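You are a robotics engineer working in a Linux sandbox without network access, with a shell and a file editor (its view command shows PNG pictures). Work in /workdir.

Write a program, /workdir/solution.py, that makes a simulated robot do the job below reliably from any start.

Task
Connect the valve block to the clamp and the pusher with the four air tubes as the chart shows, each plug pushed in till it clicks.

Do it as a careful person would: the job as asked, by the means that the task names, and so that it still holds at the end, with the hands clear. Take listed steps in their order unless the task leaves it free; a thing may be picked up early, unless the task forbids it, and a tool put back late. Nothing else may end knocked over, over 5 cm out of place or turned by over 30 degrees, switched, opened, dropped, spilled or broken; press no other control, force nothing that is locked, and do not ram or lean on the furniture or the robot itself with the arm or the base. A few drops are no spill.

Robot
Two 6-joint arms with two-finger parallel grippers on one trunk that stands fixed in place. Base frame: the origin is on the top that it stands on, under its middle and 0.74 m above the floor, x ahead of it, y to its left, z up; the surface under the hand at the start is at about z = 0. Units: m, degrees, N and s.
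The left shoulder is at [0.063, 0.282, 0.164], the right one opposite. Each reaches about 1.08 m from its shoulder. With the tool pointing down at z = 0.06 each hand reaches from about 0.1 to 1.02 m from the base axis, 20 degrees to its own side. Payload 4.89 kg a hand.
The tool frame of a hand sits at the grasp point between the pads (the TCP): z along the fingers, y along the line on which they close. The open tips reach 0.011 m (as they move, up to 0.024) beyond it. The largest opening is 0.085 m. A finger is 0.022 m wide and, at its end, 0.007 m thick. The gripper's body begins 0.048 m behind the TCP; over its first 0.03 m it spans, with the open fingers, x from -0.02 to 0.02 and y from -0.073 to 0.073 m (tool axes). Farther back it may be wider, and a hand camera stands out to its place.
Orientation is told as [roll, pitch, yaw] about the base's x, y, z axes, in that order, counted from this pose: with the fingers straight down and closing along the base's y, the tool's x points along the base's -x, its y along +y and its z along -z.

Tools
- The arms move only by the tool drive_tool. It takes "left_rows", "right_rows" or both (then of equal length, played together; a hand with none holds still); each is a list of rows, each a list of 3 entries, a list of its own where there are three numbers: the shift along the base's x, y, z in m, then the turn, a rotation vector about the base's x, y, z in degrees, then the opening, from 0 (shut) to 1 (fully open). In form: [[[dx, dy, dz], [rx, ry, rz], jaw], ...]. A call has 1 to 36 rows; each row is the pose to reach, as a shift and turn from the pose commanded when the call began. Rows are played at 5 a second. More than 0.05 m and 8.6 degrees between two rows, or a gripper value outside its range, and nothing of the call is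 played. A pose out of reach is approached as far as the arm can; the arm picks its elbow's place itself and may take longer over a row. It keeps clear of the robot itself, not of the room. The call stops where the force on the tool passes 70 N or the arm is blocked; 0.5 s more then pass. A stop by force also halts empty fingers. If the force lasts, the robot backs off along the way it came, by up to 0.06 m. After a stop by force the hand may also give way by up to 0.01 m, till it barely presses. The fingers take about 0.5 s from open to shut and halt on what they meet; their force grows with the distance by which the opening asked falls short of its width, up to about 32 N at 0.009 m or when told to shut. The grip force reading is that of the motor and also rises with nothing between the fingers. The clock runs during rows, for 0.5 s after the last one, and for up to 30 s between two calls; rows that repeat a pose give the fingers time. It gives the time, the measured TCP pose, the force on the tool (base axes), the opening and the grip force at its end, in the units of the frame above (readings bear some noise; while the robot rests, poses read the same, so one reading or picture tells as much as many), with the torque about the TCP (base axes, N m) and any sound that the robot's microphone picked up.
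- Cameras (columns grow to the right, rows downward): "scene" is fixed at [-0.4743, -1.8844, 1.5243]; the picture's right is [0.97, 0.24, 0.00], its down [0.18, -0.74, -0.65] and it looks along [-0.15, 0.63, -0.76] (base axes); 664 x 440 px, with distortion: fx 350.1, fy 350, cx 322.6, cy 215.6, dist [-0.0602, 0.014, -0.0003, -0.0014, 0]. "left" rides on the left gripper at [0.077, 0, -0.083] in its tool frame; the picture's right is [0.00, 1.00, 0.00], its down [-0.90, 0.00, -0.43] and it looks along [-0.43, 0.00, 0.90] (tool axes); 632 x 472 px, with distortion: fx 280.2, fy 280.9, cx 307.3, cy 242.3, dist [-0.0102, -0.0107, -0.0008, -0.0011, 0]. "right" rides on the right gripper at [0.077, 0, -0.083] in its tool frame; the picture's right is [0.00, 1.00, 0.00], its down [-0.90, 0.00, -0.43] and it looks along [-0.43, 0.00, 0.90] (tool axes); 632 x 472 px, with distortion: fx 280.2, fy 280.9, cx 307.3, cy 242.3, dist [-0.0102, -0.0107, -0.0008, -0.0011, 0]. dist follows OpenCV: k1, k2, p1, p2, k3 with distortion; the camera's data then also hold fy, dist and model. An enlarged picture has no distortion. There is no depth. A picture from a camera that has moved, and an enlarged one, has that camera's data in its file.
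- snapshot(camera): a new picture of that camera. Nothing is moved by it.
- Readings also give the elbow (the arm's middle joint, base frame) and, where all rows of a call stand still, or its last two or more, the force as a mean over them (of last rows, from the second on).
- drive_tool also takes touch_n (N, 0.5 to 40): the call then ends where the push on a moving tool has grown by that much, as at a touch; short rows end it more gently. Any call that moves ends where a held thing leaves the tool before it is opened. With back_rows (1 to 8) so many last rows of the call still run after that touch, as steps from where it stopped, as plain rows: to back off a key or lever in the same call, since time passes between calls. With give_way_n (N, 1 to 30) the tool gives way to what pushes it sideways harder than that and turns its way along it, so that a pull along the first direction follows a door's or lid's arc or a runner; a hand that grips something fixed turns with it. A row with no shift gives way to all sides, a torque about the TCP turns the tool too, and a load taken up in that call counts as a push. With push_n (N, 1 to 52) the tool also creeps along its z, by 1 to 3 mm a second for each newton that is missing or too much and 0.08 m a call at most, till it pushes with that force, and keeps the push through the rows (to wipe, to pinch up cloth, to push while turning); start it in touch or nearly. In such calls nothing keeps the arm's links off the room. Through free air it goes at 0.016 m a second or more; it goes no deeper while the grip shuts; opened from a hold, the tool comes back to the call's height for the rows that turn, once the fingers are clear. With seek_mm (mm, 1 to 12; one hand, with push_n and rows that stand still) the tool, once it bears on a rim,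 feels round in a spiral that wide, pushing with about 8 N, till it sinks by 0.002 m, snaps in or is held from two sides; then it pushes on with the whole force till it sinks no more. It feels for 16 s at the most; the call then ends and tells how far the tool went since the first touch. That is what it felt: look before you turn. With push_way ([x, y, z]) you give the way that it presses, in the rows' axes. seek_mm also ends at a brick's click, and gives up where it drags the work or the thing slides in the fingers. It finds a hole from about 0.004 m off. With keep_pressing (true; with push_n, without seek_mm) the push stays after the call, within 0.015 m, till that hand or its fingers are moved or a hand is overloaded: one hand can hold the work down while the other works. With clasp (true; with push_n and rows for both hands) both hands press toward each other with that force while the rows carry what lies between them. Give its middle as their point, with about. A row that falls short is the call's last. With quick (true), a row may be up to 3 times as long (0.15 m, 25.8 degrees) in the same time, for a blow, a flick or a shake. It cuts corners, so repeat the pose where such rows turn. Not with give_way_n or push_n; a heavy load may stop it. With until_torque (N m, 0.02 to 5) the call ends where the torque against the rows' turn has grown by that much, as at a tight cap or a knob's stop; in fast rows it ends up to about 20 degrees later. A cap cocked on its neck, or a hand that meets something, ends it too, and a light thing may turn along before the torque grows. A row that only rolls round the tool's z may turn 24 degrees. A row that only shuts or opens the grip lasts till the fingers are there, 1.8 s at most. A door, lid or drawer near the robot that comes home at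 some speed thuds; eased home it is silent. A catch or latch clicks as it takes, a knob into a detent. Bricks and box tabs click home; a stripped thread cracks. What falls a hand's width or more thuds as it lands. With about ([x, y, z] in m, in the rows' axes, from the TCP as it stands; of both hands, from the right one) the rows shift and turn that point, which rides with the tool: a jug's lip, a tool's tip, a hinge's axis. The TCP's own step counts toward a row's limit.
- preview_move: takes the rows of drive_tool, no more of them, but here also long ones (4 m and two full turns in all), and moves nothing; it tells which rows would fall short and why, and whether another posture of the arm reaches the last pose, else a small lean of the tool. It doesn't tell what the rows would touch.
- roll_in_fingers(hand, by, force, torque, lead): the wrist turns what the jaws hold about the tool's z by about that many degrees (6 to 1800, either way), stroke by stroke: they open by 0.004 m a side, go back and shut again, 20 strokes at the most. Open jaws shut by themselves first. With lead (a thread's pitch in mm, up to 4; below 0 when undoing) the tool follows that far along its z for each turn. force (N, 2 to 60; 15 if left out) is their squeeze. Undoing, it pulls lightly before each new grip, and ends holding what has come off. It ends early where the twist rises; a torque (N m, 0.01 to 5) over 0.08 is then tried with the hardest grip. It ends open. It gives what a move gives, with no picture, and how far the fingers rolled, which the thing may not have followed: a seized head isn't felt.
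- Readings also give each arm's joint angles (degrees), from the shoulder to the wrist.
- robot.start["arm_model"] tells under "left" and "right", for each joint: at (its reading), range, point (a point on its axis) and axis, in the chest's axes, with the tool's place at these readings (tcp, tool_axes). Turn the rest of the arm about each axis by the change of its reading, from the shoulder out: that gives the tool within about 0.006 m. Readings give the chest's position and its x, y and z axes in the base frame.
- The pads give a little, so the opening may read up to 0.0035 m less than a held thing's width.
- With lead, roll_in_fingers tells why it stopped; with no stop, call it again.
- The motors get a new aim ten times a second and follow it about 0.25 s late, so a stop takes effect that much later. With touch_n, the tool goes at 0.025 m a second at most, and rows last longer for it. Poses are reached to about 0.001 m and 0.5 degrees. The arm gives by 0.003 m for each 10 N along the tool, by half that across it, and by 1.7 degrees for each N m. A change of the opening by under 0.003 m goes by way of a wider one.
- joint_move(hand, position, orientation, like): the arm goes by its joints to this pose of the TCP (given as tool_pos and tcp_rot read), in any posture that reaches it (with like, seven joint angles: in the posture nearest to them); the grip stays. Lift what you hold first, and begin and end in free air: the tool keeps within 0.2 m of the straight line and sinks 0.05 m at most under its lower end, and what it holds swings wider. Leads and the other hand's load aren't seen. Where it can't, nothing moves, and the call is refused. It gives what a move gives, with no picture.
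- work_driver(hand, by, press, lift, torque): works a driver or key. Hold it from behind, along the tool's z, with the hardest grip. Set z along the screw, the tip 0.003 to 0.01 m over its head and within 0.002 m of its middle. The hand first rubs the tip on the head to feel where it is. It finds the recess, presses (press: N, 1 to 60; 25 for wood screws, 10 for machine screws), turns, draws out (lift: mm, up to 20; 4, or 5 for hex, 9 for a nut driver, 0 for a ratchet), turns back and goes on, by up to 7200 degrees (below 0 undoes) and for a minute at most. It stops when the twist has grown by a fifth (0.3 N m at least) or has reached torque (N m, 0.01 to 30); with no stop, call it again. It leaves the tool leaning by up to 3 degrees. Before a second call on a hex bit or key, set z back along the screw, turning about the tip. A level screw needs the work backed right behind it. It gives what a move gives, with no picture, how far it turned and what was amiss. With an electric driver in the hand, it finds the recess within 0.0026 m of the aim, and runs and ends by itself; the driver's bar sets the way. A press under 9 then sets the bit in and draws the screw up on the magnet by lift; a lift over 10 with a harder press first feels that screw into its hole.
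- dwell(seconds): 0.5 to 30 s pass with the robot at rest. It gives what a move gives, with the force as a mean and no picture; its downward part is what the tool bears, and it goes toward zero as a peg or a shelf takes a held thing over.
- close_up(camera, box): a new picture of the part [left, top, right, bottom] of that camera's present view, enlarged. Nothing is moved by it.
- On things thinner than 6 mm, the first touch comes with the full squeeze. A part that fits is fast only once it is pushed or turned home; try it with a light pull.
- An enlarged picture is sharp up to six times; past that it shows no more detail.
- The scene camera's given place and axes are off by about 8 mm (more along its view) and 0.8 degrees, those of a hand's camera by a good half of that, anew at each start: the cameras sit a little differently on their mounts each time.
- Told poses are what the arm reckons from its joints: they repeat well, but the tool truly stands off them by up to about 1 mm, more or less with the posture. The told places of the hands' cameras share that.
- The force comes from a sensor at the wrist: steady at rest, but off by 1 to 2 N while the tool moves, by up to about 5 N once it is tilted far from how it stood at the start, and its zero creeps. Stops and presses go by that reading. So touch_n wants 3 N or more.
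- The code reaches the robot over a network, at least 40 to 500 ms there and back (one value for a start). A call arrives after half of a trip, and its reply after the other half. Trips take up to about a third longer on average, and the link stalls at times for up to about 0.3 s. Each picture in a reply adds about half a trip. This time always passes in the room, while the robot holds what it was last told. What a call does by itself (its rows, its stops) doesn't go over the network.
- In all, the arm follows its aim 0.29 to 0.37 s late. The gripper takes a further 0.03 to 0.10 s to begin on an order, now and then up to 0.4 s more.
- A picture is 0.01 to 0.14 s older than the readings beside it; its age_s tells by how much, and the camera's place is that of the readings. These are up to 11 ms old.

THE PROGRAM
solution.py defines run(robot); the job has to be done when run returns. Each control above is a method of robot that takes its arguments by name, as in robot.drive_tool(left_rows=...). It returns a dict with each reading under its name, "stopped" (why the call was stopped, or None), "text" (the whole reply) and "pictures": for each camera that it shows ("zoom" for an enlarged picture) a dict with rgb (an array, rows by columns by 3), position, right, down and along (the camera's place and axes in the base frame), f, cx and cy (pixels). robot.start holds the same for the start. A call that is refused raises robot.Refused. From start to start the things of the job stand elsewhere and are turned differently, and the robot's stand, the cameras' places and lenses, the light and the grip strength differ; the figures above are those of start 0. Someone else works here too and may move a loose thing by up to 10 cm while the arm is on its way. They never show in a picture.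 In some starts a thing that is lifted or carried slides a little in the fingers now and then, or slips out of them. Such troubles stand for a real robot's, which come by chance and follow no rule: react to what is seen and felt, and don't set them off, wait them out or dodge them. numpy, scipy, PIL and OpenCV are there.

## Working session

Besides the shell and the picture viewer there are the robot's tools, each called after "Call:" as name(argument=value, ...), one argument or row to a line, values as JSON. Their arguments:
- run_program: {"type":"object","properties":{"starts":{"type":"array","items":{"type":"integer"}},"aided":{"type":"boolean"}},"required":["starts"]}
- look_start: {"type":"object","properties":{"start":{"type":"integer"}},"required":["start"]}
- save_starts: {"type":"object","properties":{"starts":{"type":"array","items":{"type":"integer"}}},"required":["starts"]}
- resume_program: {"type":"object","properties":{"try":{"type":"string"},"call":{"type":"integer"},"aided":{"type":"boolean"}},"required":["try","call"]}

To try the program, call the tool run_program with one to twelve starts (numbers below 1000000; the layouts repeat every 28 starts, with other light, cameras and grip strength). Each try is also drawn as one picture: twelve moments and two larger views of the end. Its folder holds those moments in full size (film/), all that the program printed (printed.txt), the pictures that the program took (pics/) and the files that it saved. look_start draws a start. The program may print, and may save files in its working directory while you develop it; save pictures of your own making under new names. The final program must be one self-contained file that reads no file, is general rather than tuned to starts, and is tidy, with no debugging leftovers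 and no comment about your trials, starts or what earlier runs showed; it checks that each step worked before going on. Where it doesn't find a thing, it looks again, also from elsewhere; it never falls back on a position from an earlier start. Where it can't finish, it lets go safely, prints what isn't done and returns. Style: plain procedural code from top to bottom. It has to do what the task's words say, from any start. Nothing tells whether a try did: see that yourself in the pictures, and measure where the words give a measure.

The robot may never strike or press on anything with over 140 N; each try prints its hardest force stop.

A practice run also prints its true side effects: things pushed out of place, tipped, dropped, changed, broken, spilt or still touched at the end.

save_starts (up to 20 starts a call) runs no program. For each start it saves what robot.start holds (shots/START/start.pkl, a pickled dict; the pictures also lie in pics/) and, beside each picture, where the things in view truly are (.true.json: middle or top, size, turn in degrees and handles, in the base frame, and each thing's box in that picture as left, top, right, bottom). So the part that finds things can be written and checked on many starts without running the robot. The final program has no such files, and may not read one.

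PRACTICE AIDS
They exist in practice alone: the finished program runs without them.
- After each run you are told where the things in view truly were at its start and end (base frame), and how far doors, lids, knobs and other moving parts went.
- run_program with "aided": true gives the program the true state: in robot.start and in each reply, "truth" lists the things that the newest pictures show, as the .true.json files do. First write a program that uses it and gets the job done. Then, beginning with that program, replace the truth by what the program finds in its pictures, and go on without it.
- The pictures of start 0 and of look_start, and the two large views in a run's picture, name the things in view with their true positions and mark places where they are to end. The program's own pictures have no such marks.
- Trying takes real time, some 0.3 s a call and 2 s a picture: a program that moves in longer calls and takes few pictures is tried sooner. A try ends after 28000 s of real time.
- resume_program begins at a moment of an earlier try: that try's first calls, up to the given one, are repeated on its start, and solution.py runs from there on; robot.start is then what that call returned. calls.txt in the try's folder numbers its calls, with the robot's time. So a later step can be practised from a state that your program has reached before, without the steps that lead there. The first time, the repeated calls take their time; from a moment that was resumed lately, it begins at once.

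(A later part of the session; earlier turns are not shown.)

```bash
cd /workdir && ls && ls parts runs | head -80 && wc -l parts/*.py && cat parts/p1_base.py
```

```text
build.py
cam.py
data.py
kin.py
lib0.py
lib1.py
mk.sh
mont.py
parts
pics
runs
shots
show.py
solution.py
start0
tmp
parts:
dev.py
p1_base.py
p2_ports.py
p3_plugs.py
p4_tubes.py
p5_plan.py
p6_act.py
p7_run.py
t_one.py
t_survey.py

runs:
002_start1
004_start0
005_start0
006_start0
007_start0
008_start0
008_start1
008_start10
008_start11
008_start2
008_start3
008_start4
008_start5
008_start6
008_start7
008_start8
008_start9
009_start0
010_start0
011_start1
011_start11
011_start12
011_start13
011_start14
011_start15
011_start16
011_start17
011_start18
011_start19
012_start13
013_start0
013_start11
013_start13
   48 parts/dev.py
  268 parts/p1_base.py
  127 parts/p2_ports.py
  123 parts/p3_plugs.py
  116 parts/p4_tubes.py
  249 parts/p5_plan.py
  146 parts/p6_act.py
   78 parts/p7_run.py
   53 parts/t_one.py
   12 parts/t_survey.py
 1220 total
"""Connects the valve block to the clamp and the pusher with four push-in air tubes."""
import itertools

import cv2
import numpy as np
from scipy import ndimage
from scipy.optimize import least_squares
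from scipy.spatial import cKDTree
from scipy.spatial.transform import Rotation

# The tubing chart: valve port, colour of the tube, port at the cylinder.
CHART = [("1", "black", "CLAMP OPEN"), ("2", "blue", "CLAMP SHUT"),
         ("3", "blue", "PUSHER SHUT"), ("4", "black", "PUSHER OPEN")]

# The ports lie in one row on the fixture: metres to the left of its middle.
PORTS = {"CLAMP OPEN": 0.27, "CLAMP SHUT": 0.19, "1": 0.075, "2": 0.025,
         "3": -0.025, "4": -0.075, "PUSHER SHUT": -0.19, "PUSHER OPEN": -0.27}
PORT_Z = 0.05
RING_RADII = (0.0057, 0.0098)

# A plug, measured back from its tip: brass stem, hexagon, collar in the tube's colour.
STEM, HEX_END, PLUG_END = 0.012, 0.039, 0.047
STEM_RADIUS, HEX_RADIUS, COLLAR_RADIUS, TUBE_RADIUS = 0.003, 0.0083, 0.0058, 0.003
PLUG_Z = 0.0075
TUBE_LENGTH, TRACE_STEP = 0.285, 0.006

HANDS = ("left", "right")
SIDE = {"left": 1, "right": -1}
FULL_GAP = 0.085
ARM_ROOM = 0.535            # the arms' joints stay within this distance to either side
UP = np.array([0.0, 0.0, 1.0])

GRIP_BACK = 0.030           # the middle of the pads behind a held plug's tip
GRIP_Z, HOVER_Z = 0.0252, 0.085
DRAG_Z, PORT_CARRY_Z, HIGH_CARRY_Z = 0.045, 0.07, 0.097


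# ---------------------------------------------------------------- geometry

def turn(yaw=0.0, pitch=0.0, roll=0.0):
    """The hand's turn from pointing straight down, as a matrix."""
    return Rotation.from_euler("xyz", np.stack(np.broadcast_arrays(roll, pitch, yaw), axis=-1), degrees=True).as_matrix()


def heading(yaw):
    angle = np.radians(yaw)
    return np.stack([np.cos(angle), np.sin(angle), np.zeros_like(angle)], axis=-1)


def yaw_of(vector):
    return np.degrees(np.arctan2(vector[..., 1], vector[..., 0]))


def wrap(degrees):
    return (degrees + 180.0) % 360.0 - 180.0


def unit(vector):
    return vector / np.linalg.norm(vector)


def posture(hand, position, rotation):
    """The arm's swing, elbow bend, elbow and wrist places for a tool pose; None if out of reach."""
    side = SIDE[hand]
    shoulder = np.array([0.06, 0.42 * side, 0.164])
    along = -rotation[:, 2]
    hub = np.asarray(position) - 0.242 * along - shoulder
    radius = np.hypot(hub[0], hub[1])
    if radius < 0.15:
        return None
    swing = yaw_of(hub) + side * np.degrees(np.arcsin(0.134 / radius))
    ahead, across = heading(swing), heading(swing + 90)
    link = unit(np.cross(along, across))
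    wrist = hub - 0.1 * link * np.sign(link @ ahead)
    out, up = wrist @ ahead, wrist[2]
    cosine = (out ** 2 + up ** 2 - 0.425 ** 2 - 0.392 ** 2) / (2 * 0.425 * 0.392)
    if abs(cosine) > 1:
        return None
    bend = np.arccos(cosine)
    rise = np.arctan2(up, out) + np.arctan2(0.392 * np.sin(bend), 0.425 + 0.392 * cosine)
    return {"bend": np.degrees(bend), "swing": swing,
            "elbow": shoulder + 0.425 * (np.cos(rise) * ahead + np.sin(rise) * UP),
            "wrist": shoulder + out * ahead + up * UP}


def in_reach(hand, position, rotation):
    """Whether the arm reaches the pose without folding up or sticking out sideways."""
    arm = posture(hand, position, rotation)
    if arm is None or not 22 < arm["bend"] < 158:
        return False
    side = SIDE[hand]
    widest = max(side * arm["elbow"][1], side * arm["wrist"][1]) + 0.055
    return hand == "right" or widest < ARM_ROOM


# ---------------------------------------------------------------- moving

def take_reply(job, reply):
    job["readings"].update({k: v for k, v in reply.items() if k.startswith(HANDS)})


def tool_pose(job, hand):
    roll, pitch, yaw = job["readings"][hand + "_tcp_rot"]
    return np.array(job["readings"][hand + "_tool_pos"]), turn(yaw, pitch, roll)


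def force(job, hand):
    return np.array(job["readings"][hand + "_contact_force"])


def gap(job, hand):
    return job["readings"][hand + "_finger_gap"]


def rows_through(start, poses, jaw, step):
    """Rows that lead from the start pose through the poses in straight, even steps."""
    rows = []
    for (p0, r0), (p1, r1) in zip([start] + poses, poses):
        swing = Rotation.from_matrix(r1 @ r0.T).as_rotvec()
        count = int(max(1, np.ceil(np.linalg.norm(p1 - p0) / step), np.ceil(np.linalg.norm(swing) / 0.135)))
        for share in np.arange(1, count + 1) / count:
            rows.append((p0 + share * (p1 - p0), Rotation.from_rotvec(share * swing).as_matrix() @ r0, jaw))
    return rows


def as_steps(start, rows):
    return [[(p - start[0]).tolist(), Rotation.from_matrix(r @ start[1].T).as_rotvec(degrees=True).tolist(), jaw]
            for p, r, jaw in rows]


def move(job, hand, poses, opening=None, step=0.04, rest=1, **options):
    """Drives a hand through poses (position, rotation). Returns the last reply with all that was heard."""
    if opening is not None:
        job["jaw"][hand] = min(1.0, opening / FULL_GAP)
    poses = [(np.array(p, float), r) for p, r in poses]
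    rows = rows_through(job["aim"][hand], poses, job["jaw"][hand], step)
    rows += rows[-1:] * rest
    heard = ""
    while rows:
        batch, rows = rows[:36], rows[36:]
        reply = job["robot"].drive_tool(**{hand + "_rows": as_steps(job["aim"][hand], batch)}, **options)
        take_reply(job, reply)
        heard += str(reply.get("heard", ""))
        job["aim"][hand] = batch[-1][:2]
        strayed = np.linalg.norm(tool_pose(job, hand)[0] - batch[-1][0]) > 0.015
        if reply["stopped"] or strayed or "push_n" in options:
            job["aim"][hand] = tool_pose(job, hand)
            break
    return dict(reply, heard=heard)


def set_opening(job, hand, opening):
    return move(job, hand, [job["aim"][hand]], opening=opening, rest=1)


def arrived(job, hand, position, within=0.004):
    return np.linalg.norm(tool_pose(job, hand)[0] - position) < within


def is_clear(job, hand, poses):
    """Whether the robot can follow the poses without meeting itself."""
    if not all(in_reach(hand, p, r) for p, r in poses):
        return False
    rows = as_steps(job["aim"][hand], [(np.array(p), r, job["jaw"][hand]) for p, r in poses])
    return "fall short" not in job["robot"].preview_move(**{hand + "_rows": rows})["text"]


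def park(job, hand):
    """Takes a hand up and aside, out of the other one's way."""
    home = np.array([0.43, 0.36 * SIDE[hand], 0.50])
    position, rotation = job["aim"][hand]
    if np.linalg.norm(position - home) > 0.02:
        lifted = np.array([position[0], position[1], max(position[2], 0.14)])
        halfway = np.array([max(position[0], 0.40), position[1], max(position[2], 0.30)])
        move(job, hand, [(lifted, rotation), (halfway, turn()), (home, turn())], rest=0)


def other(hand):
    return "left" if hand == "right" else "right"


def travel(job, hand, position, rotation, opening=None):
    """Takes an empty hand to a pose by way of a safe height, with the other hand parked."""
    park(job, other(hand))
    here, facing = job["aim"][hand]
    position = np.array(position, float)
    poses = []
    if here[2] < 0.14 and np.linalg.norm((position - here)[:2]) > 0.03:
        poses.append((np.array([here[0], here[1], 0.14]), facing))
    if here[2] > 0.4:
        poses.append((np.array([0.41, (here[1] + position[1]) / 2, max(0.3, position[2])]), turn()))
    if position[2] < 0.14 and np.linalg.norm((position - here)[:2]) > 0.03:
        poses.append((np.array([position[0], position[1], 0.14]), rotation))
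    move(job, hand, poses + [(position, rotation)], opening=opening)
    return arrived(job, hand, position)


# ---------------------------------------------------------------- cameras

def view_of(picture, hand):
    """A picture with its lens, and its place as the robot tells it."""
    u, _, vt = np.linalg.svd(np.column_stack([picture["right"], picture["down"], picture["along"]]))
    return {"hand": hand, "rgb": np.asarray(picture["rgb"]),
            "told": (np.array(picture["position"], float), u @ vt),
            "lens": np.array([[picture["f"], 0, picture["cx"]],
                              [0, picture.get("fy", picture["f"]), picture["cy"]], [0, 0, 1.0]]),
            "dist": np.array(picture.get("dist", np.zeros(5)), float)}


def mounted(view, mount):
    """The view with its camera's place corrected by the mount's error (shift, turn)."""
    position, axes = view["told"]
    return dict(view, eye=position + axes @ mount[:3], axes=axes @ Rotation.from_rotvec(mount[3:]).as_matrix())


def look(job, hand, box=None):
    robot = job["robot"]
    reply = robot.snapshot(camera=hand) if box is None else robot.close_up(camera=hand, box=box)
    view = mounted(view_of(next(iter(reply["pictures"].values())), hand), job["mount"][hand])
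    return dict(view, tool=tool_pose(job, hand), gap=gap(job, hand))


def project(view, points):
    """Pixels of points in the base frame, for an array of any shape."""
    local = (np.asarray(points) - view["eye"]) @ view["axes"]
    depth = np.maximum(local[..., 2], 1e-3)
    x, y = np.clip(local[..., 0] / depth, -1.6, 1.6), np.clip(local[..., 1] / depth, -1.6, 1.6)
    k1, k2, p1, p2, k3 = view["dist"]
    r2 = x * x + y * y
    radial = 1 + r2 * (k1 + r2 * (k2 + r2 * k3))
    xd = x * radial + 2 * p1 * x * y + p2 * (r2 + 2 * x * x)
    yd = y * radial + p1 * (r2 + 2 * y * y) + 2 * p2 * x * y
    lens = view["lens"]
    return np.stack([lens[0, 0] * xd + lens[0, 2], lens[1, 1] * yd + lens[1, 2]], axis=-1)


def rays(view, pixels):
    flat = cv2.undistortPoints(np.asarray(pixels, float).reshape(-1, 1, 2), view["lens"], view["dist"])[:, 0]
    return np.column_stack([flat, np.ones(len(flat))]) @ view["axes"].T


def on_plane(view, pixels, point, normal=UP):
    """Where the pixels' rays meet a plane."""
    ways = rays(view, pixels)
    return view["eye"] + ways * (((point - view["eye"]) @ normal) / (ways @ normal))[:, None]


def sample(image, pixels, outside=0):
    """The image's values at an array of pixels."""
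    shape = pixels.shape[:-1]
    flat = pixels.reshape(-1, shape[-1], 2).astype(np.float32)
    values = cv2.remap(image, flat[..., 0], flat[..., 1], cv2.INTER_LINEAR,
                       borderMode=cv2.BORDER_CONSTANT, borderValue=(outside,) * 4)
    return values.reshape(shape + image.shape[2:])


def colours(view):
    """Brightness, blueness and brassiness of each pixel, free of the camera's colour cast."""
    rgb = cv2.GaussianBlur(view["rgb"].astype(np.float32), (0, 0), 0.6)
    light = rgb.mean(axis=2)
    plain = (light > 60) & (light < 235) & (np.ptp(rgb, axis=2) < 0.25 * light)
    grey = np.median(rgb[plain], axis=0) if plain.sum() > 500 else np.full(3, 128.0)
    red, green, blue = np.moveaxis(rgb / grey.astype(np.float32), 2, 0)
    light = (red + green + blue) / 3
    return {"light": light, "blue": (blue - red) / (light + 0.25),
            "brass": (0.6 * red + 0.4 * green - blue) / (light + 0.25)}
```

```bash
cd /workdir && cat parts/p5_plan.py
```

```text
# ---------------------------------------------------------------- where the hands can work

def trunk_margin(hand, hubs):
    """How far the arm stays from the trunk when its wrist is over these points."""
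    across = 0.42 - SIDE[hand] * hubs[..., 1]
    return np.minimum(np.maximum(0.36 - across, hubs[..., 0] - 0.06 - 0.25 * across),
                      np.hypot(hubs[..., 0], hubs[..., 1]) - 0.15)


def can_stand(hand, position, yaw, lean):
    """Whether a hand reaches a pose with the wrist in range and the arm clear of the trunk."""
    rotation = turn(yaw, *lean)
    return (in_reach(hand, position, rotation) and abs(wrap(yaw) - posture(hand, position, rotation)["swing"]) < 165
            and trunk_margin(hand, position + 0.2 * rotation[:, 2]) > 0)


def grip_place(point, yaw, lean):
    """The tool's place at which the fingers stand round a point with their tips all but on the bench."""
    pitch, roll = np.radians(np.abs(lean))
    height = GRIP_Z * np.cos(pitch) + 0.011 * np.sin(pitch) + 0.02 * np.sin(roll)
    shaft = turn(yaw, *lean)[:, 2]
    return point + (height - point[2]) * shaft / shaft[2]


def overhang(fixture, positions, rotations):
    """How far the gripper and its camera would stand in the fixture."""
    outline = np.array([[x, side * y, z] for side in (-1, 1) for x, y, z in
                        [(0.028, 0.056, 0.05), (-0.028, 0.056, 0.05), (0.033, 0.04, 0.08), (-0.105, 0.03, 0.08)]])
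    return fixture_depth(fixture, positions[..., None, :] + outline @ np.swapaxes(rotations, -1, -2)).max(axis=-1)


def can_grip(hand, fixture, point, yaw, lean):
    position = grip_place(point, yaw, lean)
    return (overhang(fixture, position, turn(yaw, *lean)) < 0 and can_stand(hand, position, yaw, lean)
            and can_stand(hand, position + 0.06 * UP, yaw, lean))


def plugging_pitch(job, hand, port, pitch):
    """The hand's pitch for pushing in a plug that was gripped at some pitch; None if the port is out of reach."""
    fixture = job["fixture"][hand]
    position = port_place(fixture, port) + turn(fixture[2]) @ [-0.05, 0, 0.017]
    for choice in sorted((-12, -6, 0, 5), key=lambda choice: abs(choice - pitch)):
        if abs(choice - pitch) <= 7 and can_stand(hand, position, fixture[2], (choice, 0)):
            return choice
    return None


def room(things, points, yaws, opening):
    """How far the open fingers stay from other things as they come down round points."""
    offset = (things - points[..., None, :]) @ turn(yaws)
    half_width = opening / 2 + 0.009 + 0.3 * things[:, 2]
    return np.maximum(abs(offset[..., 0]) - 0.013, abs(offset[..., 1]) - half_width).min(axis=-1, initial=0.03)


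def without(things, own):
    return things[cKDTree(own).query(things)[0] > 1e-6]


def loop_depth(loop, points):
    """How far points lie inside a finished tube's loop, seen from above; below zero outside."""
    first, last = (end["tip"] + 0.1 * heading(end["yaw"]) for end in loop["ends"])
    outline = np.vstack([first, loop["path"], last])[:, :2].astype(np.float32)
    return np.array([cv2.pointPolygonTest(outline, (float(x), float(y)), True) for x, y, _ in np.atleast_2d(points)])


def passes_raised(things, first, last):
    """Whether the way between two points leads over something that stands off the bench."""
    raised = things[things[:, 2] > 0.02, :2]
    return len(raised) > 0 and cKDTree(raised).query(np.linspace(first[:2], last[:2], 60))[0].min() < 0.028


# ---------------------------------------------------------------- choosing the next move

def goals_of(tube, ports):
    """Which loose plug of a tube goes to which port, such that the tube is not twisted."""
    first, second = tube["ends"]
    if "port" in first:
        return [(second, port) for port in ports if port != first["port"]]
    curl = wrap(np.diff(yaw_of(np.diff(tube["path"], axis=0)))).sum()
    first_is_left = curl > 0 if abs(curl) > 60 else first["tip"][1] > second["tip"][1]
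    return list(zip((first, second), sorted(ports, key=PORTS.get, reverse=bool(first_is_left))))


def handles_of(job, bench, tube):
    """The places where the fingers have room to take a tube: at its loose plugs and along its length."""
    path, fine = tube["path"], finer(tube["path"])
    run = np.arange(len(fine)) * TRACE_STEP / 3
    handles = []
    for plug, at in zip(tube["ends"], (0.0, run[-1])):
        if "port" not in plug:
            own = np.vstack([plug_body(plug), fine[abs(run - at) < 0.05]])
            handles.append({"plug": plug, "point": plug_point(plug, GRIP_BACK), "yaw": plug["yaw"], "at": at,
                            "openings": (0.032, 0.025), "things": without(bench["things"], own)})
    for k in range(5, len(path) - 5, 3):
        if path[k, 2] < 0.012:
            own = fine[abs(run - k * TRACE_STEP) < 0.05]
            handles += [{"plug": None, "point": path[k], "yaw": wrap(yaw_of(path[k + 2] - path[k - 2]) + flip),
                         "at": k * TRACE_STEP, "openings": (0.022,), "things": without(bench["things"], own)}
                        for flip in (0, 180)]
    for handle in handles:
        for handle["opening"] in handle["openings"]:
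            space = room(handle["things"], handle["point"], handle["yaw"], handle["opening"])
            if space > 0.003:
                break
        misses = sum(np.linalg.norm(handle["point"] - point) < 0.012 for point in job["misses"])
        handle["cost"] = 60 * max(0, 0.008 - space) + 0.8 * misses + abs(handle["yaw"]) / 500 if space > 0 else np.inf
    return [handle for handle in handles if np.isfinite(handle["cost"])]


def grips_of(job, bench, handle, leans):
    """The hands and leans with which a handle can be taken, each with what speaks against it."""
    for hand in job["fixture"]:
        for lean in leans:
            if can_grip(hand, bench["fixture"], handle["point"], handle["yaw"], lean):
                cost = (handle["cost"] + 0.15 * (hand != job["hand"]) + abs(lean[0]) / 40 + abs(lean[1]) / 20
                        + max(0, -SIDE[hand] * handle["point"][1] - 0.05))
                yield dict(handle, hand=hand, lean=lean, cost=cost)


def trail(lead, moved, points, yaws, length):
    """Where a plug (points, yaws) ends when the tube is moved by a place that far along from it."""
    chord = points - lead
    span = np.linalg.norm(chord[..., :2], axis=-1, keepdims=True)
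    new = (chord - min(1.0, (length / 0.22) ** 2) * (moved - lead)) * [1, 1, 0]
    size = np.linalg.norm(new, axis=-1, keepdims=True) + 1e-6
    new = new / size * np.clip(size, np.minimum(span, 0.17), np.maximum(span, 0.86 * length))
    swing = wrap(yaw_of(new) - yaw_of(chord))
    return (moved + new) * [1, 1, 0] + PLUG_Z * UP, yaws + np.clip(1.5 * swing, -90, 90)


def trouble(bench, tube, points, yaws, port):
    """How hard it would be to take a plug of the tube to its port from each of these poses."""
    own = np.vstack([finer(tube["path"])] + [plug_body(end) for end in tube["ends"] if "port" not in end])
    reach = np.max([np.minimum(np.hypot(points[:, 0] - 0.06, points[:, 1] - 0.42 * SIDE[hand]) - 0.26,
                               trunk_margin(hand, points)) for hand in HANDS], axis=0)
    space = room(without(bench["things"], own), points, yaws, 0.032)
    return (30 * np.maximum(0, -reach) + 40 * np.maximum(0, 0.015 - space)
            + 40 * np.maximum(0, overhang(bench["fixture"], points, turn(yaws)) + 0.01))


def hooking(bench, loops, points, port):
    """Above zero where a plug lies within one of these loops and its port does not: its tube would catch."""
    cost = np.zeros(len(points))
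    for loop in loops:
        if loop_depth(loop, port_place(bench["fixture"], port))[0] < 0:
            depth = loop_depth(loop, points)
            cost += 3 * (depth > -0.005) + 30 * np.maximum(0, depth + 0.03)
    return cost


def trouble_after(bench, tube, first, second):
    """The trouble with the second plug once the first is in its port. Each is (points, yaws, port)."""
    seat = port_place(bench["fixture"], first[2]) - (GRIP_BACK - STEM) * heading(bench["fixture"][2])
    points, yaws = trail(first[0], seat, second[0], second[1], TUBE_LENGTH)
    spread = (second[0][:, 1] - seat[1]) * np.sign(PORTS[second[2]] - PORTS[first[2]])
    return 0.8 * trouble(bench, tube, points, yaws, second[2]) + 12 * np.maximum(0, 0.08 - spread)


def poses_of(goals):
    return [(plug_point(plug, [GRIP_BACK]), np.array([plug["yaw"]]), port) for plug, port in goals]


def connections(job, bench, tube, goals, handles):
    """The ways to take a plug of the tube straight to its port."""
    poses = poses_of(goals)
    loops = [upper for upper in tube["under"] if upper["seated"] == 2]
    catches = [hooking(bench, loops, points, port)[0] >= 3 for points, _, port in poses]
    steps = []
    for k, (plug, port) in enumerate(goals):
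        later = 4.0 * any(catches) + (trouble_after(bench, tube, poses[k], poses[1 - k])[0] if len(goals) == 2 else 0)
        for handle in [handle for handle in handles if handle["plug"] is plug and not catches[k]]:
            for grip in grips_of(job, bench, handle, list(itertools.product((0, 6, -6, 12, -12), (0, 8, -8)))):
                pitch = plugging_pitch(job, grip["hand"], port, grip["lean"][0])
                if pitch is not None:
                    cost = grip["cost"] + later + max(0, -SIDE[grip["hand"]] * PORTS[port])
                    steps.append(dict(grip, port=port, plugging_pitch=pitch, cost=cost))
    return steps


def shift_outcomes(tube, goals, handle):
    """Places to lay a handle down: (points, yaws), and for each loose plug the poses it would come to."""
    point = handle["point"]
    if tube["seated"]:
        pivot = plug_point(tube["ends"][0], PLUG_END + 0.05) * [1, 1, 0]
        swings = np.tile([-45, -32, -20, -10, 10, 20, 32, 45], 2)
        shrink = np.repeat([[1, 1, 1], [0.88, 0.88, 1]], 8, axis=0)
        lag = 1.0 if handle["plug"] else 0.75
        (points, yaws, port), = poses_of(goals)
        return (pivot + turn(swings) @ (point - pivot) * shrink, handle["yaw"] + swings,
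                [(pivot + turn(lag * swings) @ (points[0] - pivot) * shrink, yaws + lag * swings, port)])
    grid = np.arange(-0.18, 0.19, 0.03)
    targets = point + np.array([[dx, dy, 0] for dx in grid for dy in grid if 0.02 < np.hypot(dx, dy) < 0.2])
    poses = []
    for (plug, _), (points, yaws, port), at in zip(goals, poses_of(goals), (0.0, (len(tube["path"]) - 1) * TRACE_STEP)):
        if handle["plug"] is plug:
            poses.append((targets, np.repeat(yaws, len(targets)), port))
        else:
            poses.append(trail(point, targets, points, yaws, abs(handle["at"] - at)) + (port,))
    return targets, np.full(len(targets), handle["yaw"]), poses


def shifts(job, bench, tube, goals, handles):
    """The ways to lay the tube so that its plugs are easier to take to their ports."""
    loops = [loop for loop in bench["tubes"] if loop["seated"] == 2]
    over = [upper for upper in tube["under"] if upper["seated"] == 2]
    steps = []
    for handle in handles:
        grips = list(grips_of(job, bench, handle, [(0, 0), (12, 0), (-12, 0), (25, 0), (-22, 0)]))
        if not grips:
            continue
        targets, yaws, poses = shift_outcomes(tube, goals, handle)
        costs = np.min([trouble(bench, tube, *pose) + (trouble_after(bench, tube, pose, poses[1 - k]) if len(poses) == 2 else 0)
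                        for k, pose in enumerate(poses)], axis=0)
        costs += sum(hooking(bench, over if tube["seated"] else loops, points, port) for points, _, port in poses)
        costs += 0.8 + 0.4 * job["shifts"] + 3 * np.linalg.norm(targets - handle["point"], axis=1)
        costs += 0.0 if handle["plug"] else 0.2 + 2 * min(handle["at"], TUBE_LENGTH - handle["at"])
        usable = (room(handle["things"], targets, yaws, handle["opening"]) > 0.002) & (abs(yaws) < 180)
        for loop in over if handle["plug"] else loops:
            way = np.linspace(handle["point"], targets, 6).reshape(-1, 3)
            depth = loop_depth(loop, way).reshape(6, -1)
            usable &= (depth * np.sign(depth[0]) > 0.008).all(axis=0)
        order = [k for k in np.argsort(costs) if usable[k]][:25]
        for grip in grips:
            k = next((k for k in order if can_grip(grip["hand"], bench["fixture"], targets[k], yaws[k], grip["lean"])), None)
            if k is not None:
                steps.append(dict(grip, port=None, to=(targets[k], yaws[k]), cost=grip["cost"] + costs[k]))
    return steps


def choose_step(job, bench, tube, ports):
    """The best move that the robot confirms it can make; None if there is none."""
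    goals, handles = goals_of(tube, ports), handles_of(job, bench, tube)
    direct = connections(job, bench, tube, goals, handles)
    steps = [step for step in direct if step["cost"] < 1.0]
    for _ in range(2):
        for step in sorted(steps, key=lambda step: step["cost"])[:15]:
            hand, lean = step["hand"], step["lean"]
            park(job, other(hand))
            position, rotation = grip_place(step["point"], step["yaw"], lean), turn(step["yaw"], *lean)
            poses = [(position + 0.11 * UP, rotation), (position, rotation)]
            if step["port"] is None:
                poses.append((grip_place(*step["to"], lean), turn(step["to"][1], *lean)))
            if is_clear(job, hand, poses):
                return step
            debug("  refused", hand, lean, step["point"], step["yaw"], step.get("to"))
        steps = [step for step in direct if step["cost"] >= 1.0] + shifts(job, bench, tube, goals, handles)
    return None
```

```bash
cd /workdir && cat parts/p6_act.py parts/p7_run.py parts/dev.py
```

```text
# ---------------------------------------------------------------- handling the plugs

def rise(job, hand):
    position, rotation = job["aim"][hand]
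    move(job, hand, [([position[0], position[1], max(position[2], 0.14)], rotation)], step=0.03, rest=0)


def let_go(job, hand):
    set_opening(job, hand, gap(job, hand) + 0.012)
    rise(job, hand)


def take(job, step):
    """Grips the plug or the tube that a move begins with. Returns whether it is in the fingers."""
    hand, point, yaw, lean, plug = (step[key] for key in ("hand", "point", "yaw", "lean", "plug"))
    position = grip_place(point, yaw, lean)
    if not travel(job, hand, [position[0], position[1], HOVER_Z], turn(yaw, *lean), step["opening"]):
        return False
    if plug is not None:
        seen = [p for p in find_plugs(look(job, hand), job["fixture"][hand]) if p["colour"] == plug["colour"]
                and np.linalg.norm(p["tip"] - plug["tip"]) < 0.011 and abs(wrap(p["yaw"] - yaw)) < 20]
        debug("  hover", [(p["tip"] - plug["tip"], p["yaw"] - yaw) for p in seen])
        if not seen:
            return False
        point, yaw = plug_point(seen[0], GRIP_BACK), seen[0]["yaw"]
    position, rotation = grip_place(point, yaw, lean), turn(yaw, *lean)
    move(job, hand, [([position[0], position[1], 0.06], rotation)], rest=0)
    move(job, hand, [(position, rotation)], step=0.02, touch_n=6)
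    if not arrived(job, hand, position, 0.003):
        debug("  not down", tool_pose(job, hand)[0] - position)
        return False
    set_opening(job, hand, 0.0 if plug is not None else 0.001)
    debug("  gap", gap(job, hand))
    job["held"] = {"way": heading(yaw) @ rotation, "tip": (point + GRIP_BACK * heading(yaw) - position) @ rotation}
    return 0.0135 < gap(job, hand) < 0.019 if plug is not None else 0.003 < gap(job, hand) < 0.009


def carry(job, hand, poses):
    """Moves what a hand holds. Returns whether it got there freely and is still in the fingers."""
    width, load = gap(job, hand), force(job, hand)
    reply = move(job, hand, poses, step=0.025, rest=1)
    debug("  carried", reply["stopped"], gap(job, hand), force(job, hand), reply["heard"])
    return not reply["stopped"] and gap(job, hand) > width - 0.003


def set_down(job, hand, point, yaw, lean, height):
    """Lays what a hand holds on the bench and lets go."""
    here, facing = job["aim"][hand]
    position, rotation = grip_place(point, yaw, lean), turn(yaw, *lean)
    if carry(job, hand, [([here[0], here[1], height], facing), ([position[0], position[1], height], rotation)]):
        move(job, hand, [(position + 0.001 * UP, rotation)], step=0.02, touch_n=5)
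    let_go(job, hand)


def tip_error(job, hand):
    """How far the held plug's tip shows from where it should be (aside, up); None if it doesn't show."""
    position, rotation = tool_pose(job, hand)
    tip, way = position + rotation @ job["held"]["tip"], rotation @ job["held"]["way"]
    across = np.column_stack([rotation[:, 1], np.cross(way, rotation[:, 1])])
    view = look(job, hand, [227, 270, 387, 410])
    pixels = np.argwhere(np.ones(view["rgb"].shape[:2]))[:, ::-1]
    offset = ((on_plane(view, pixels, tip, way) - tip) @ across).reshape(view["rgb"].shape[:2] + (2,))
    brass = cv2.GaussianBlur(colours(view)["brass"], (0, 0), 1.5) * (abs(offset) < [0.006, 0.016]).all(axis=2)
    _, labels, stats, _ = cv2.connectedComponentsWithStats((brass > max(0.1, 0.5 * brass.max())).astype(np.uint8))
    if len(stats) < 2 or stats[1:, 4].max() < 150:
        return None
    stem = offset[labels == 1 + np.argmax(stats[1:, 4])]
    return across @ [stem[:, 0].mean(), np.percentile(stem[:, 1], 99.5) - 0.0018]


def push_home(job, hand, start, way):
    """Pushes the held plug into a port, from the tool's place with the tip at the mouth. Returns (latched, depth)."""
    rotation = job["aim"][hand][1]
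    reply = move(job, hand, [(start - 0.004 * way, rotation), (start + 0.006 * way, rotation)], step=0.003, touch_n=10)
    depth = (tool_pose(job, hand)[0] - start) @ way
    heard = reply["heard"]
    debug("  in", bool(reply["stopped"]), depth, force(job, hand), heard)
    if reply["stopped"] and depth < 0.003 and "snap" not in heard:
        return False, depth
    reply = move(job, hand, [(start + 0.021 * way, rotation)], step=0.002, rest=2, touch_n=17)
    depth = (tool_pose(job, hand)[0] - start) @ way
    heard += reply["heard"]
    debug("  home", bool(reply["stopped"]), depth, force(job, hand), heard, (tool_pose(job, hand)[0] - start) * 1000)
    if not reply["stopped"]:
        move(job, hand, [(start + depth * way, rotation)], step=0.004, rest=0)
    if "snap" in heard:
        return True, depth
    reply = move(job, hand, [(start + (depth - 0.008) * way, rotation)], step=0.001, touch_n=9)
    debug("  pull", reply["stopped"], (tool_pose(job, hand)[0] - start) @ way, force(job, hand))
    return bool(reply["stopped"]) and gap(job, hand) > 0.0135, depth


def plug_in(job, step, things):
    """Brings the held plug to its port and pushes it in till it clicks. Returns whether it did."""
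    hand, held = step["hand"], job["held"]
    fixture = job["fixture"][hand]
    mouth, way = port_place(fixture, step["port"]), heading(fixture[2])
    rotation = turn(fixture[2], step["plugging_pitch"])
    here, facing = job["aim"][hand]
    ready = mouth - rotation @ held["tip"] - 0.012 * way
    above = ready - 0.012 * way
    height = HIGH_CARRY_Z if passes_raised(things, here, above) else PORT_CARRY_Z
    if not carry(job, hand, [([here[0], here[1], height], facing), ([above[0], above[1], height], rotation),
                             (ready, rotation)]):
        return False
    for _ in range(3):
        error = tip_error(job, hand)
        position, facing = tool_pose(job, hand)
        debug("  tip", None if error is None else error * 1000, held["tip"] * 1000, true_tip(job, hand))
        if error is None or np.linalg.norm(error) > 0.007:
            return False
        start = job["aim"][hand][0] + mouth - (position + facing @ held["tip"] + error)
        latched, depth = push_home(job, hand, start, way)
        if latched:
            return True
        if depth < 0.007:
            held["tip"] = held["tip"] - depth * held["way"]
        if not carry(job, hand, [(start + (min(depth, 0) - 0.008) * way, rotation)]) or abs(depth) > 0.006:
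            return False
    return False


def make_step(job, step):
    """Carries out a move. The hand ends empty and up. Returns whether it went as planned."""
    hand = job["hand"] = step["hand"]
    if not take(job, step):
        if gap(job, hand) < step["opening"] - 0.003:
            set_opening(job, hand, step["opening"])
        rise(job, hand)
        return False
    if step["port"] is None:
        job["shifts"] += 1
        high = step["plug"] and passes_raised(step["things"], step["point"], step["to"][0])
        set_down(job, hand, *step["to"], step["lean"], HIGH_CARRY_Z if high else DRAG_Z)
        return True
    if plug_in(job, step, step["things"]):
        job["seated"][step["port"]] = step["plug"]["colour"]
        let_go(job, hand)
        return True
    if gap(job, hand) > 0.003:
        set_down(job, hand, step["point"], step["yaw"], step["lean"], HIGH_CARRY_Z)
    else:
        let_go(job, hand)
    return False


# ---------------------------------------------------------------- the job

def survey(job, left, back=0.03, height=0.27):
    """Looks down on the bench from a place before the fixture."""
    hand = job["hand"]
    fixture = job["fixture"][hand]
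    position = np.array([fixture[0] - back, fixture[1] + left, height])
    travel(job, hand, position, turn(0, 24), FULL_GAP)
    return read_bench(look(job, hand), fixture, job["seated"])


def find_tube(job, row):
    """Finds the tube for a row of the chart, looking from several places. Returns (bench, tube)."""
    valve, colour, cylinder = row
    middle = (PORTS[valve] + PORTS[cylinder]) / 2
    begun = {valve, cylinder} & set(job["seated"])
    side = np.sign(middle)
    places = [(middle, 0.03, 0.27), (0.27 * side, 0.02, 0.31), (0.0, 0.06, 0.31), (middle, 0.08, 0.2),
              (-0.15 * side, 0.03, 0.3), (middle + 0.06 * side, 0.02, 0.38)]
    for count, place in enumerate(places):
        bench = survey(job, *place)
        tubes = [tube for tube in bench["tubes"] if tube["ends"][0]["colour"] == colour
                 and {end["port"] for end in tube["ends"] if "port" in end} == begun]
        distances = [abs(tube["path"][:, 1].mean() - bench["fixture"][1] - middle) for tube in tubes]
        if tubes and (min(distances) < 0.3 or count >= 2):
            return bench, tubes[int(np.argmin(distances))]
        debug(" not found from", place, len(bench["loose"]), len(bench["tubes"]))
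    return None, None


def connect(job, row, may_wait):
    """Connects one row of the chart. With may_wait it leaves a tube that lies under another for later."""
    ports = (row[0], row[2])
    job["misses"], job["shifts"] = [], 0
    for _ in range(16):
        bench, tube = find_tube(job, row)
        if tube is None or (may_wait and any(upper["seated"] < 2 for upper in tube["under"])):
            return False
        may_wait = False
        step = choose_step(job, bench, tube, ports)
        if step is None:
            debug(" no move")
            return False
        debug(" move", row, len(VIEWS) - 1, {k: step[k] for k in ("hand", "point", "yaw", "lean", "opening", "at", "port", "cost")}, step.get("to"))
        if not make_step(job, step):
            job["misses"].append(step["point"])
        if all(port in job["seated"] for port in ports):
            return True
    return False


def run(robot):
    job = {"robot": robot, "readings": {}, "jaw": {hand: 1.0 for hand in HANDS}, "hand": "right",
           "mount": {hand: np.zeros(6) for hand in HANDS}, "fixture": {}, "seated": {}}
    take_reply(job, robot.start)
    job["aim"] = {hand: tool_pose(job, hand) for hand in HANDS}
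    try:
        work(job)
    finally:
        dump(job)


def work(job):
    fixture = search_fixture(job, "right")
    for hand in ("right", "left"):
        calibrate(job, hand, fixture)
    waiting = [CHART[3], CHART[2], CHART[1], CHART[0]]
    for may_wait in (True, False, False):
        for row in list(waiting):
            if connect(job, row, may_wait):
                waiting.remove(row)
    for left in (0.14, -0.14):
        survey(job, left)
    for hand in HANDS:
        park(job, hand)
    print("Not connected:", waiting) if waiting else print("All four tubes are connected.")


# ---------------------------------------------------------------- development only
import pickle, time
np.set_printoptions(precision=4, suppress=True, linewidth=170)
VIEWS = []
def _fmt(x):
    if isinstance(x, (float, np.floating)): return "%.4g" % x
    if isinstance(x, np.ndarray): return "[" + " ".join("%.4g" % round(float(v), 4) for v in x.ravel()) + "]"
    if isinstance(x, dict): return "{" + ", ".join(f"{k}:{_fmt(v)}" for k, v in x.items()) + "}"
    if isinstance(x, (list, tuple)): return "(" + ", ".join(_fmt(v) for v in x) + ")"
    return str(x)
LOG = []
def debug(*a):
    LOG.append(" ".join(_fmt(x) for x in a))
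    open("log.txt", "w").write("\n".join(LOG) + "\n")
def true_tip(job, hand):
    p, r = tool_pose(job, hand)
    qs = true_plugs_(VIEWS[-1]["truth"])
    if not qs: return ""
    q = min(qs, key=lambda q: np.linalg.norm(q["tip"] - p - r @ job["held"]["tip"]))
    return ((q["tip"] - p) @ r * 1000).round(1), np.degrees(np.arcsin(q["way"][2])).round(0)
_look = look
def look(job, hand, box=None):
    robot = job["robot"]
    reply = robot.snapshot(camera=hand) if box is None else robot.close_up(camera=hand, box=box)
    view = mounted(view_of(next(iter(reply["pictures"].values())), hand), job["mount"][hand])
    view = dict(view, tool=tool_pose(job, hand), gap=gap(job, hand), truth=reply.get("truth"), n=len(VIEWS), box=box)
    import inspect
    view["seated"] = dict(job.get("seated", {}))
    view["by"] = inspect.stack()[1].function
    VIEWS.append(view)
    return view
def dump(job):
    small = [dict({k: x for k, x in v.items() if k != "materials"}, rgb=cv2.imencode(".png", v["rgb"])[1]) for v in VIEWS]
    pickle.dump(dict(views=small, job={k: v for k, v in job.items() if k != "robot"}), open("dump.pkl", "wb"))
def new_job(robot):
    job = {"robot": robot, "readings": {}, "jaw": {h: 1.0 for h in HANDS}, "mount": {h: np.zeros(6) for h in HANDS}, "fixture": {}}
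    take_reply(job, robot.start)
    job["aim"] = {h: tool_pose(job, h) for h in HANDS}
    return job


def true_plugs_(truth):
    out=[]
    for t in truth or []:
        if 'plug' in t['name']:
            a=np.radians(t['yaw']+90); ti=np.radians(t['tilt']); d=np.array([np.cos(a)*np.sin(ti),np.sin(a)*np.sin(ti),-np.cos(ti)])
            out.append(dict(colour=t['name'].split()[0],tip=np.array(t['centre'])+0.0235*d+[0,0,0.0004],yaw=(t['yaw']+270)%360-180,way=d))
    return out
```

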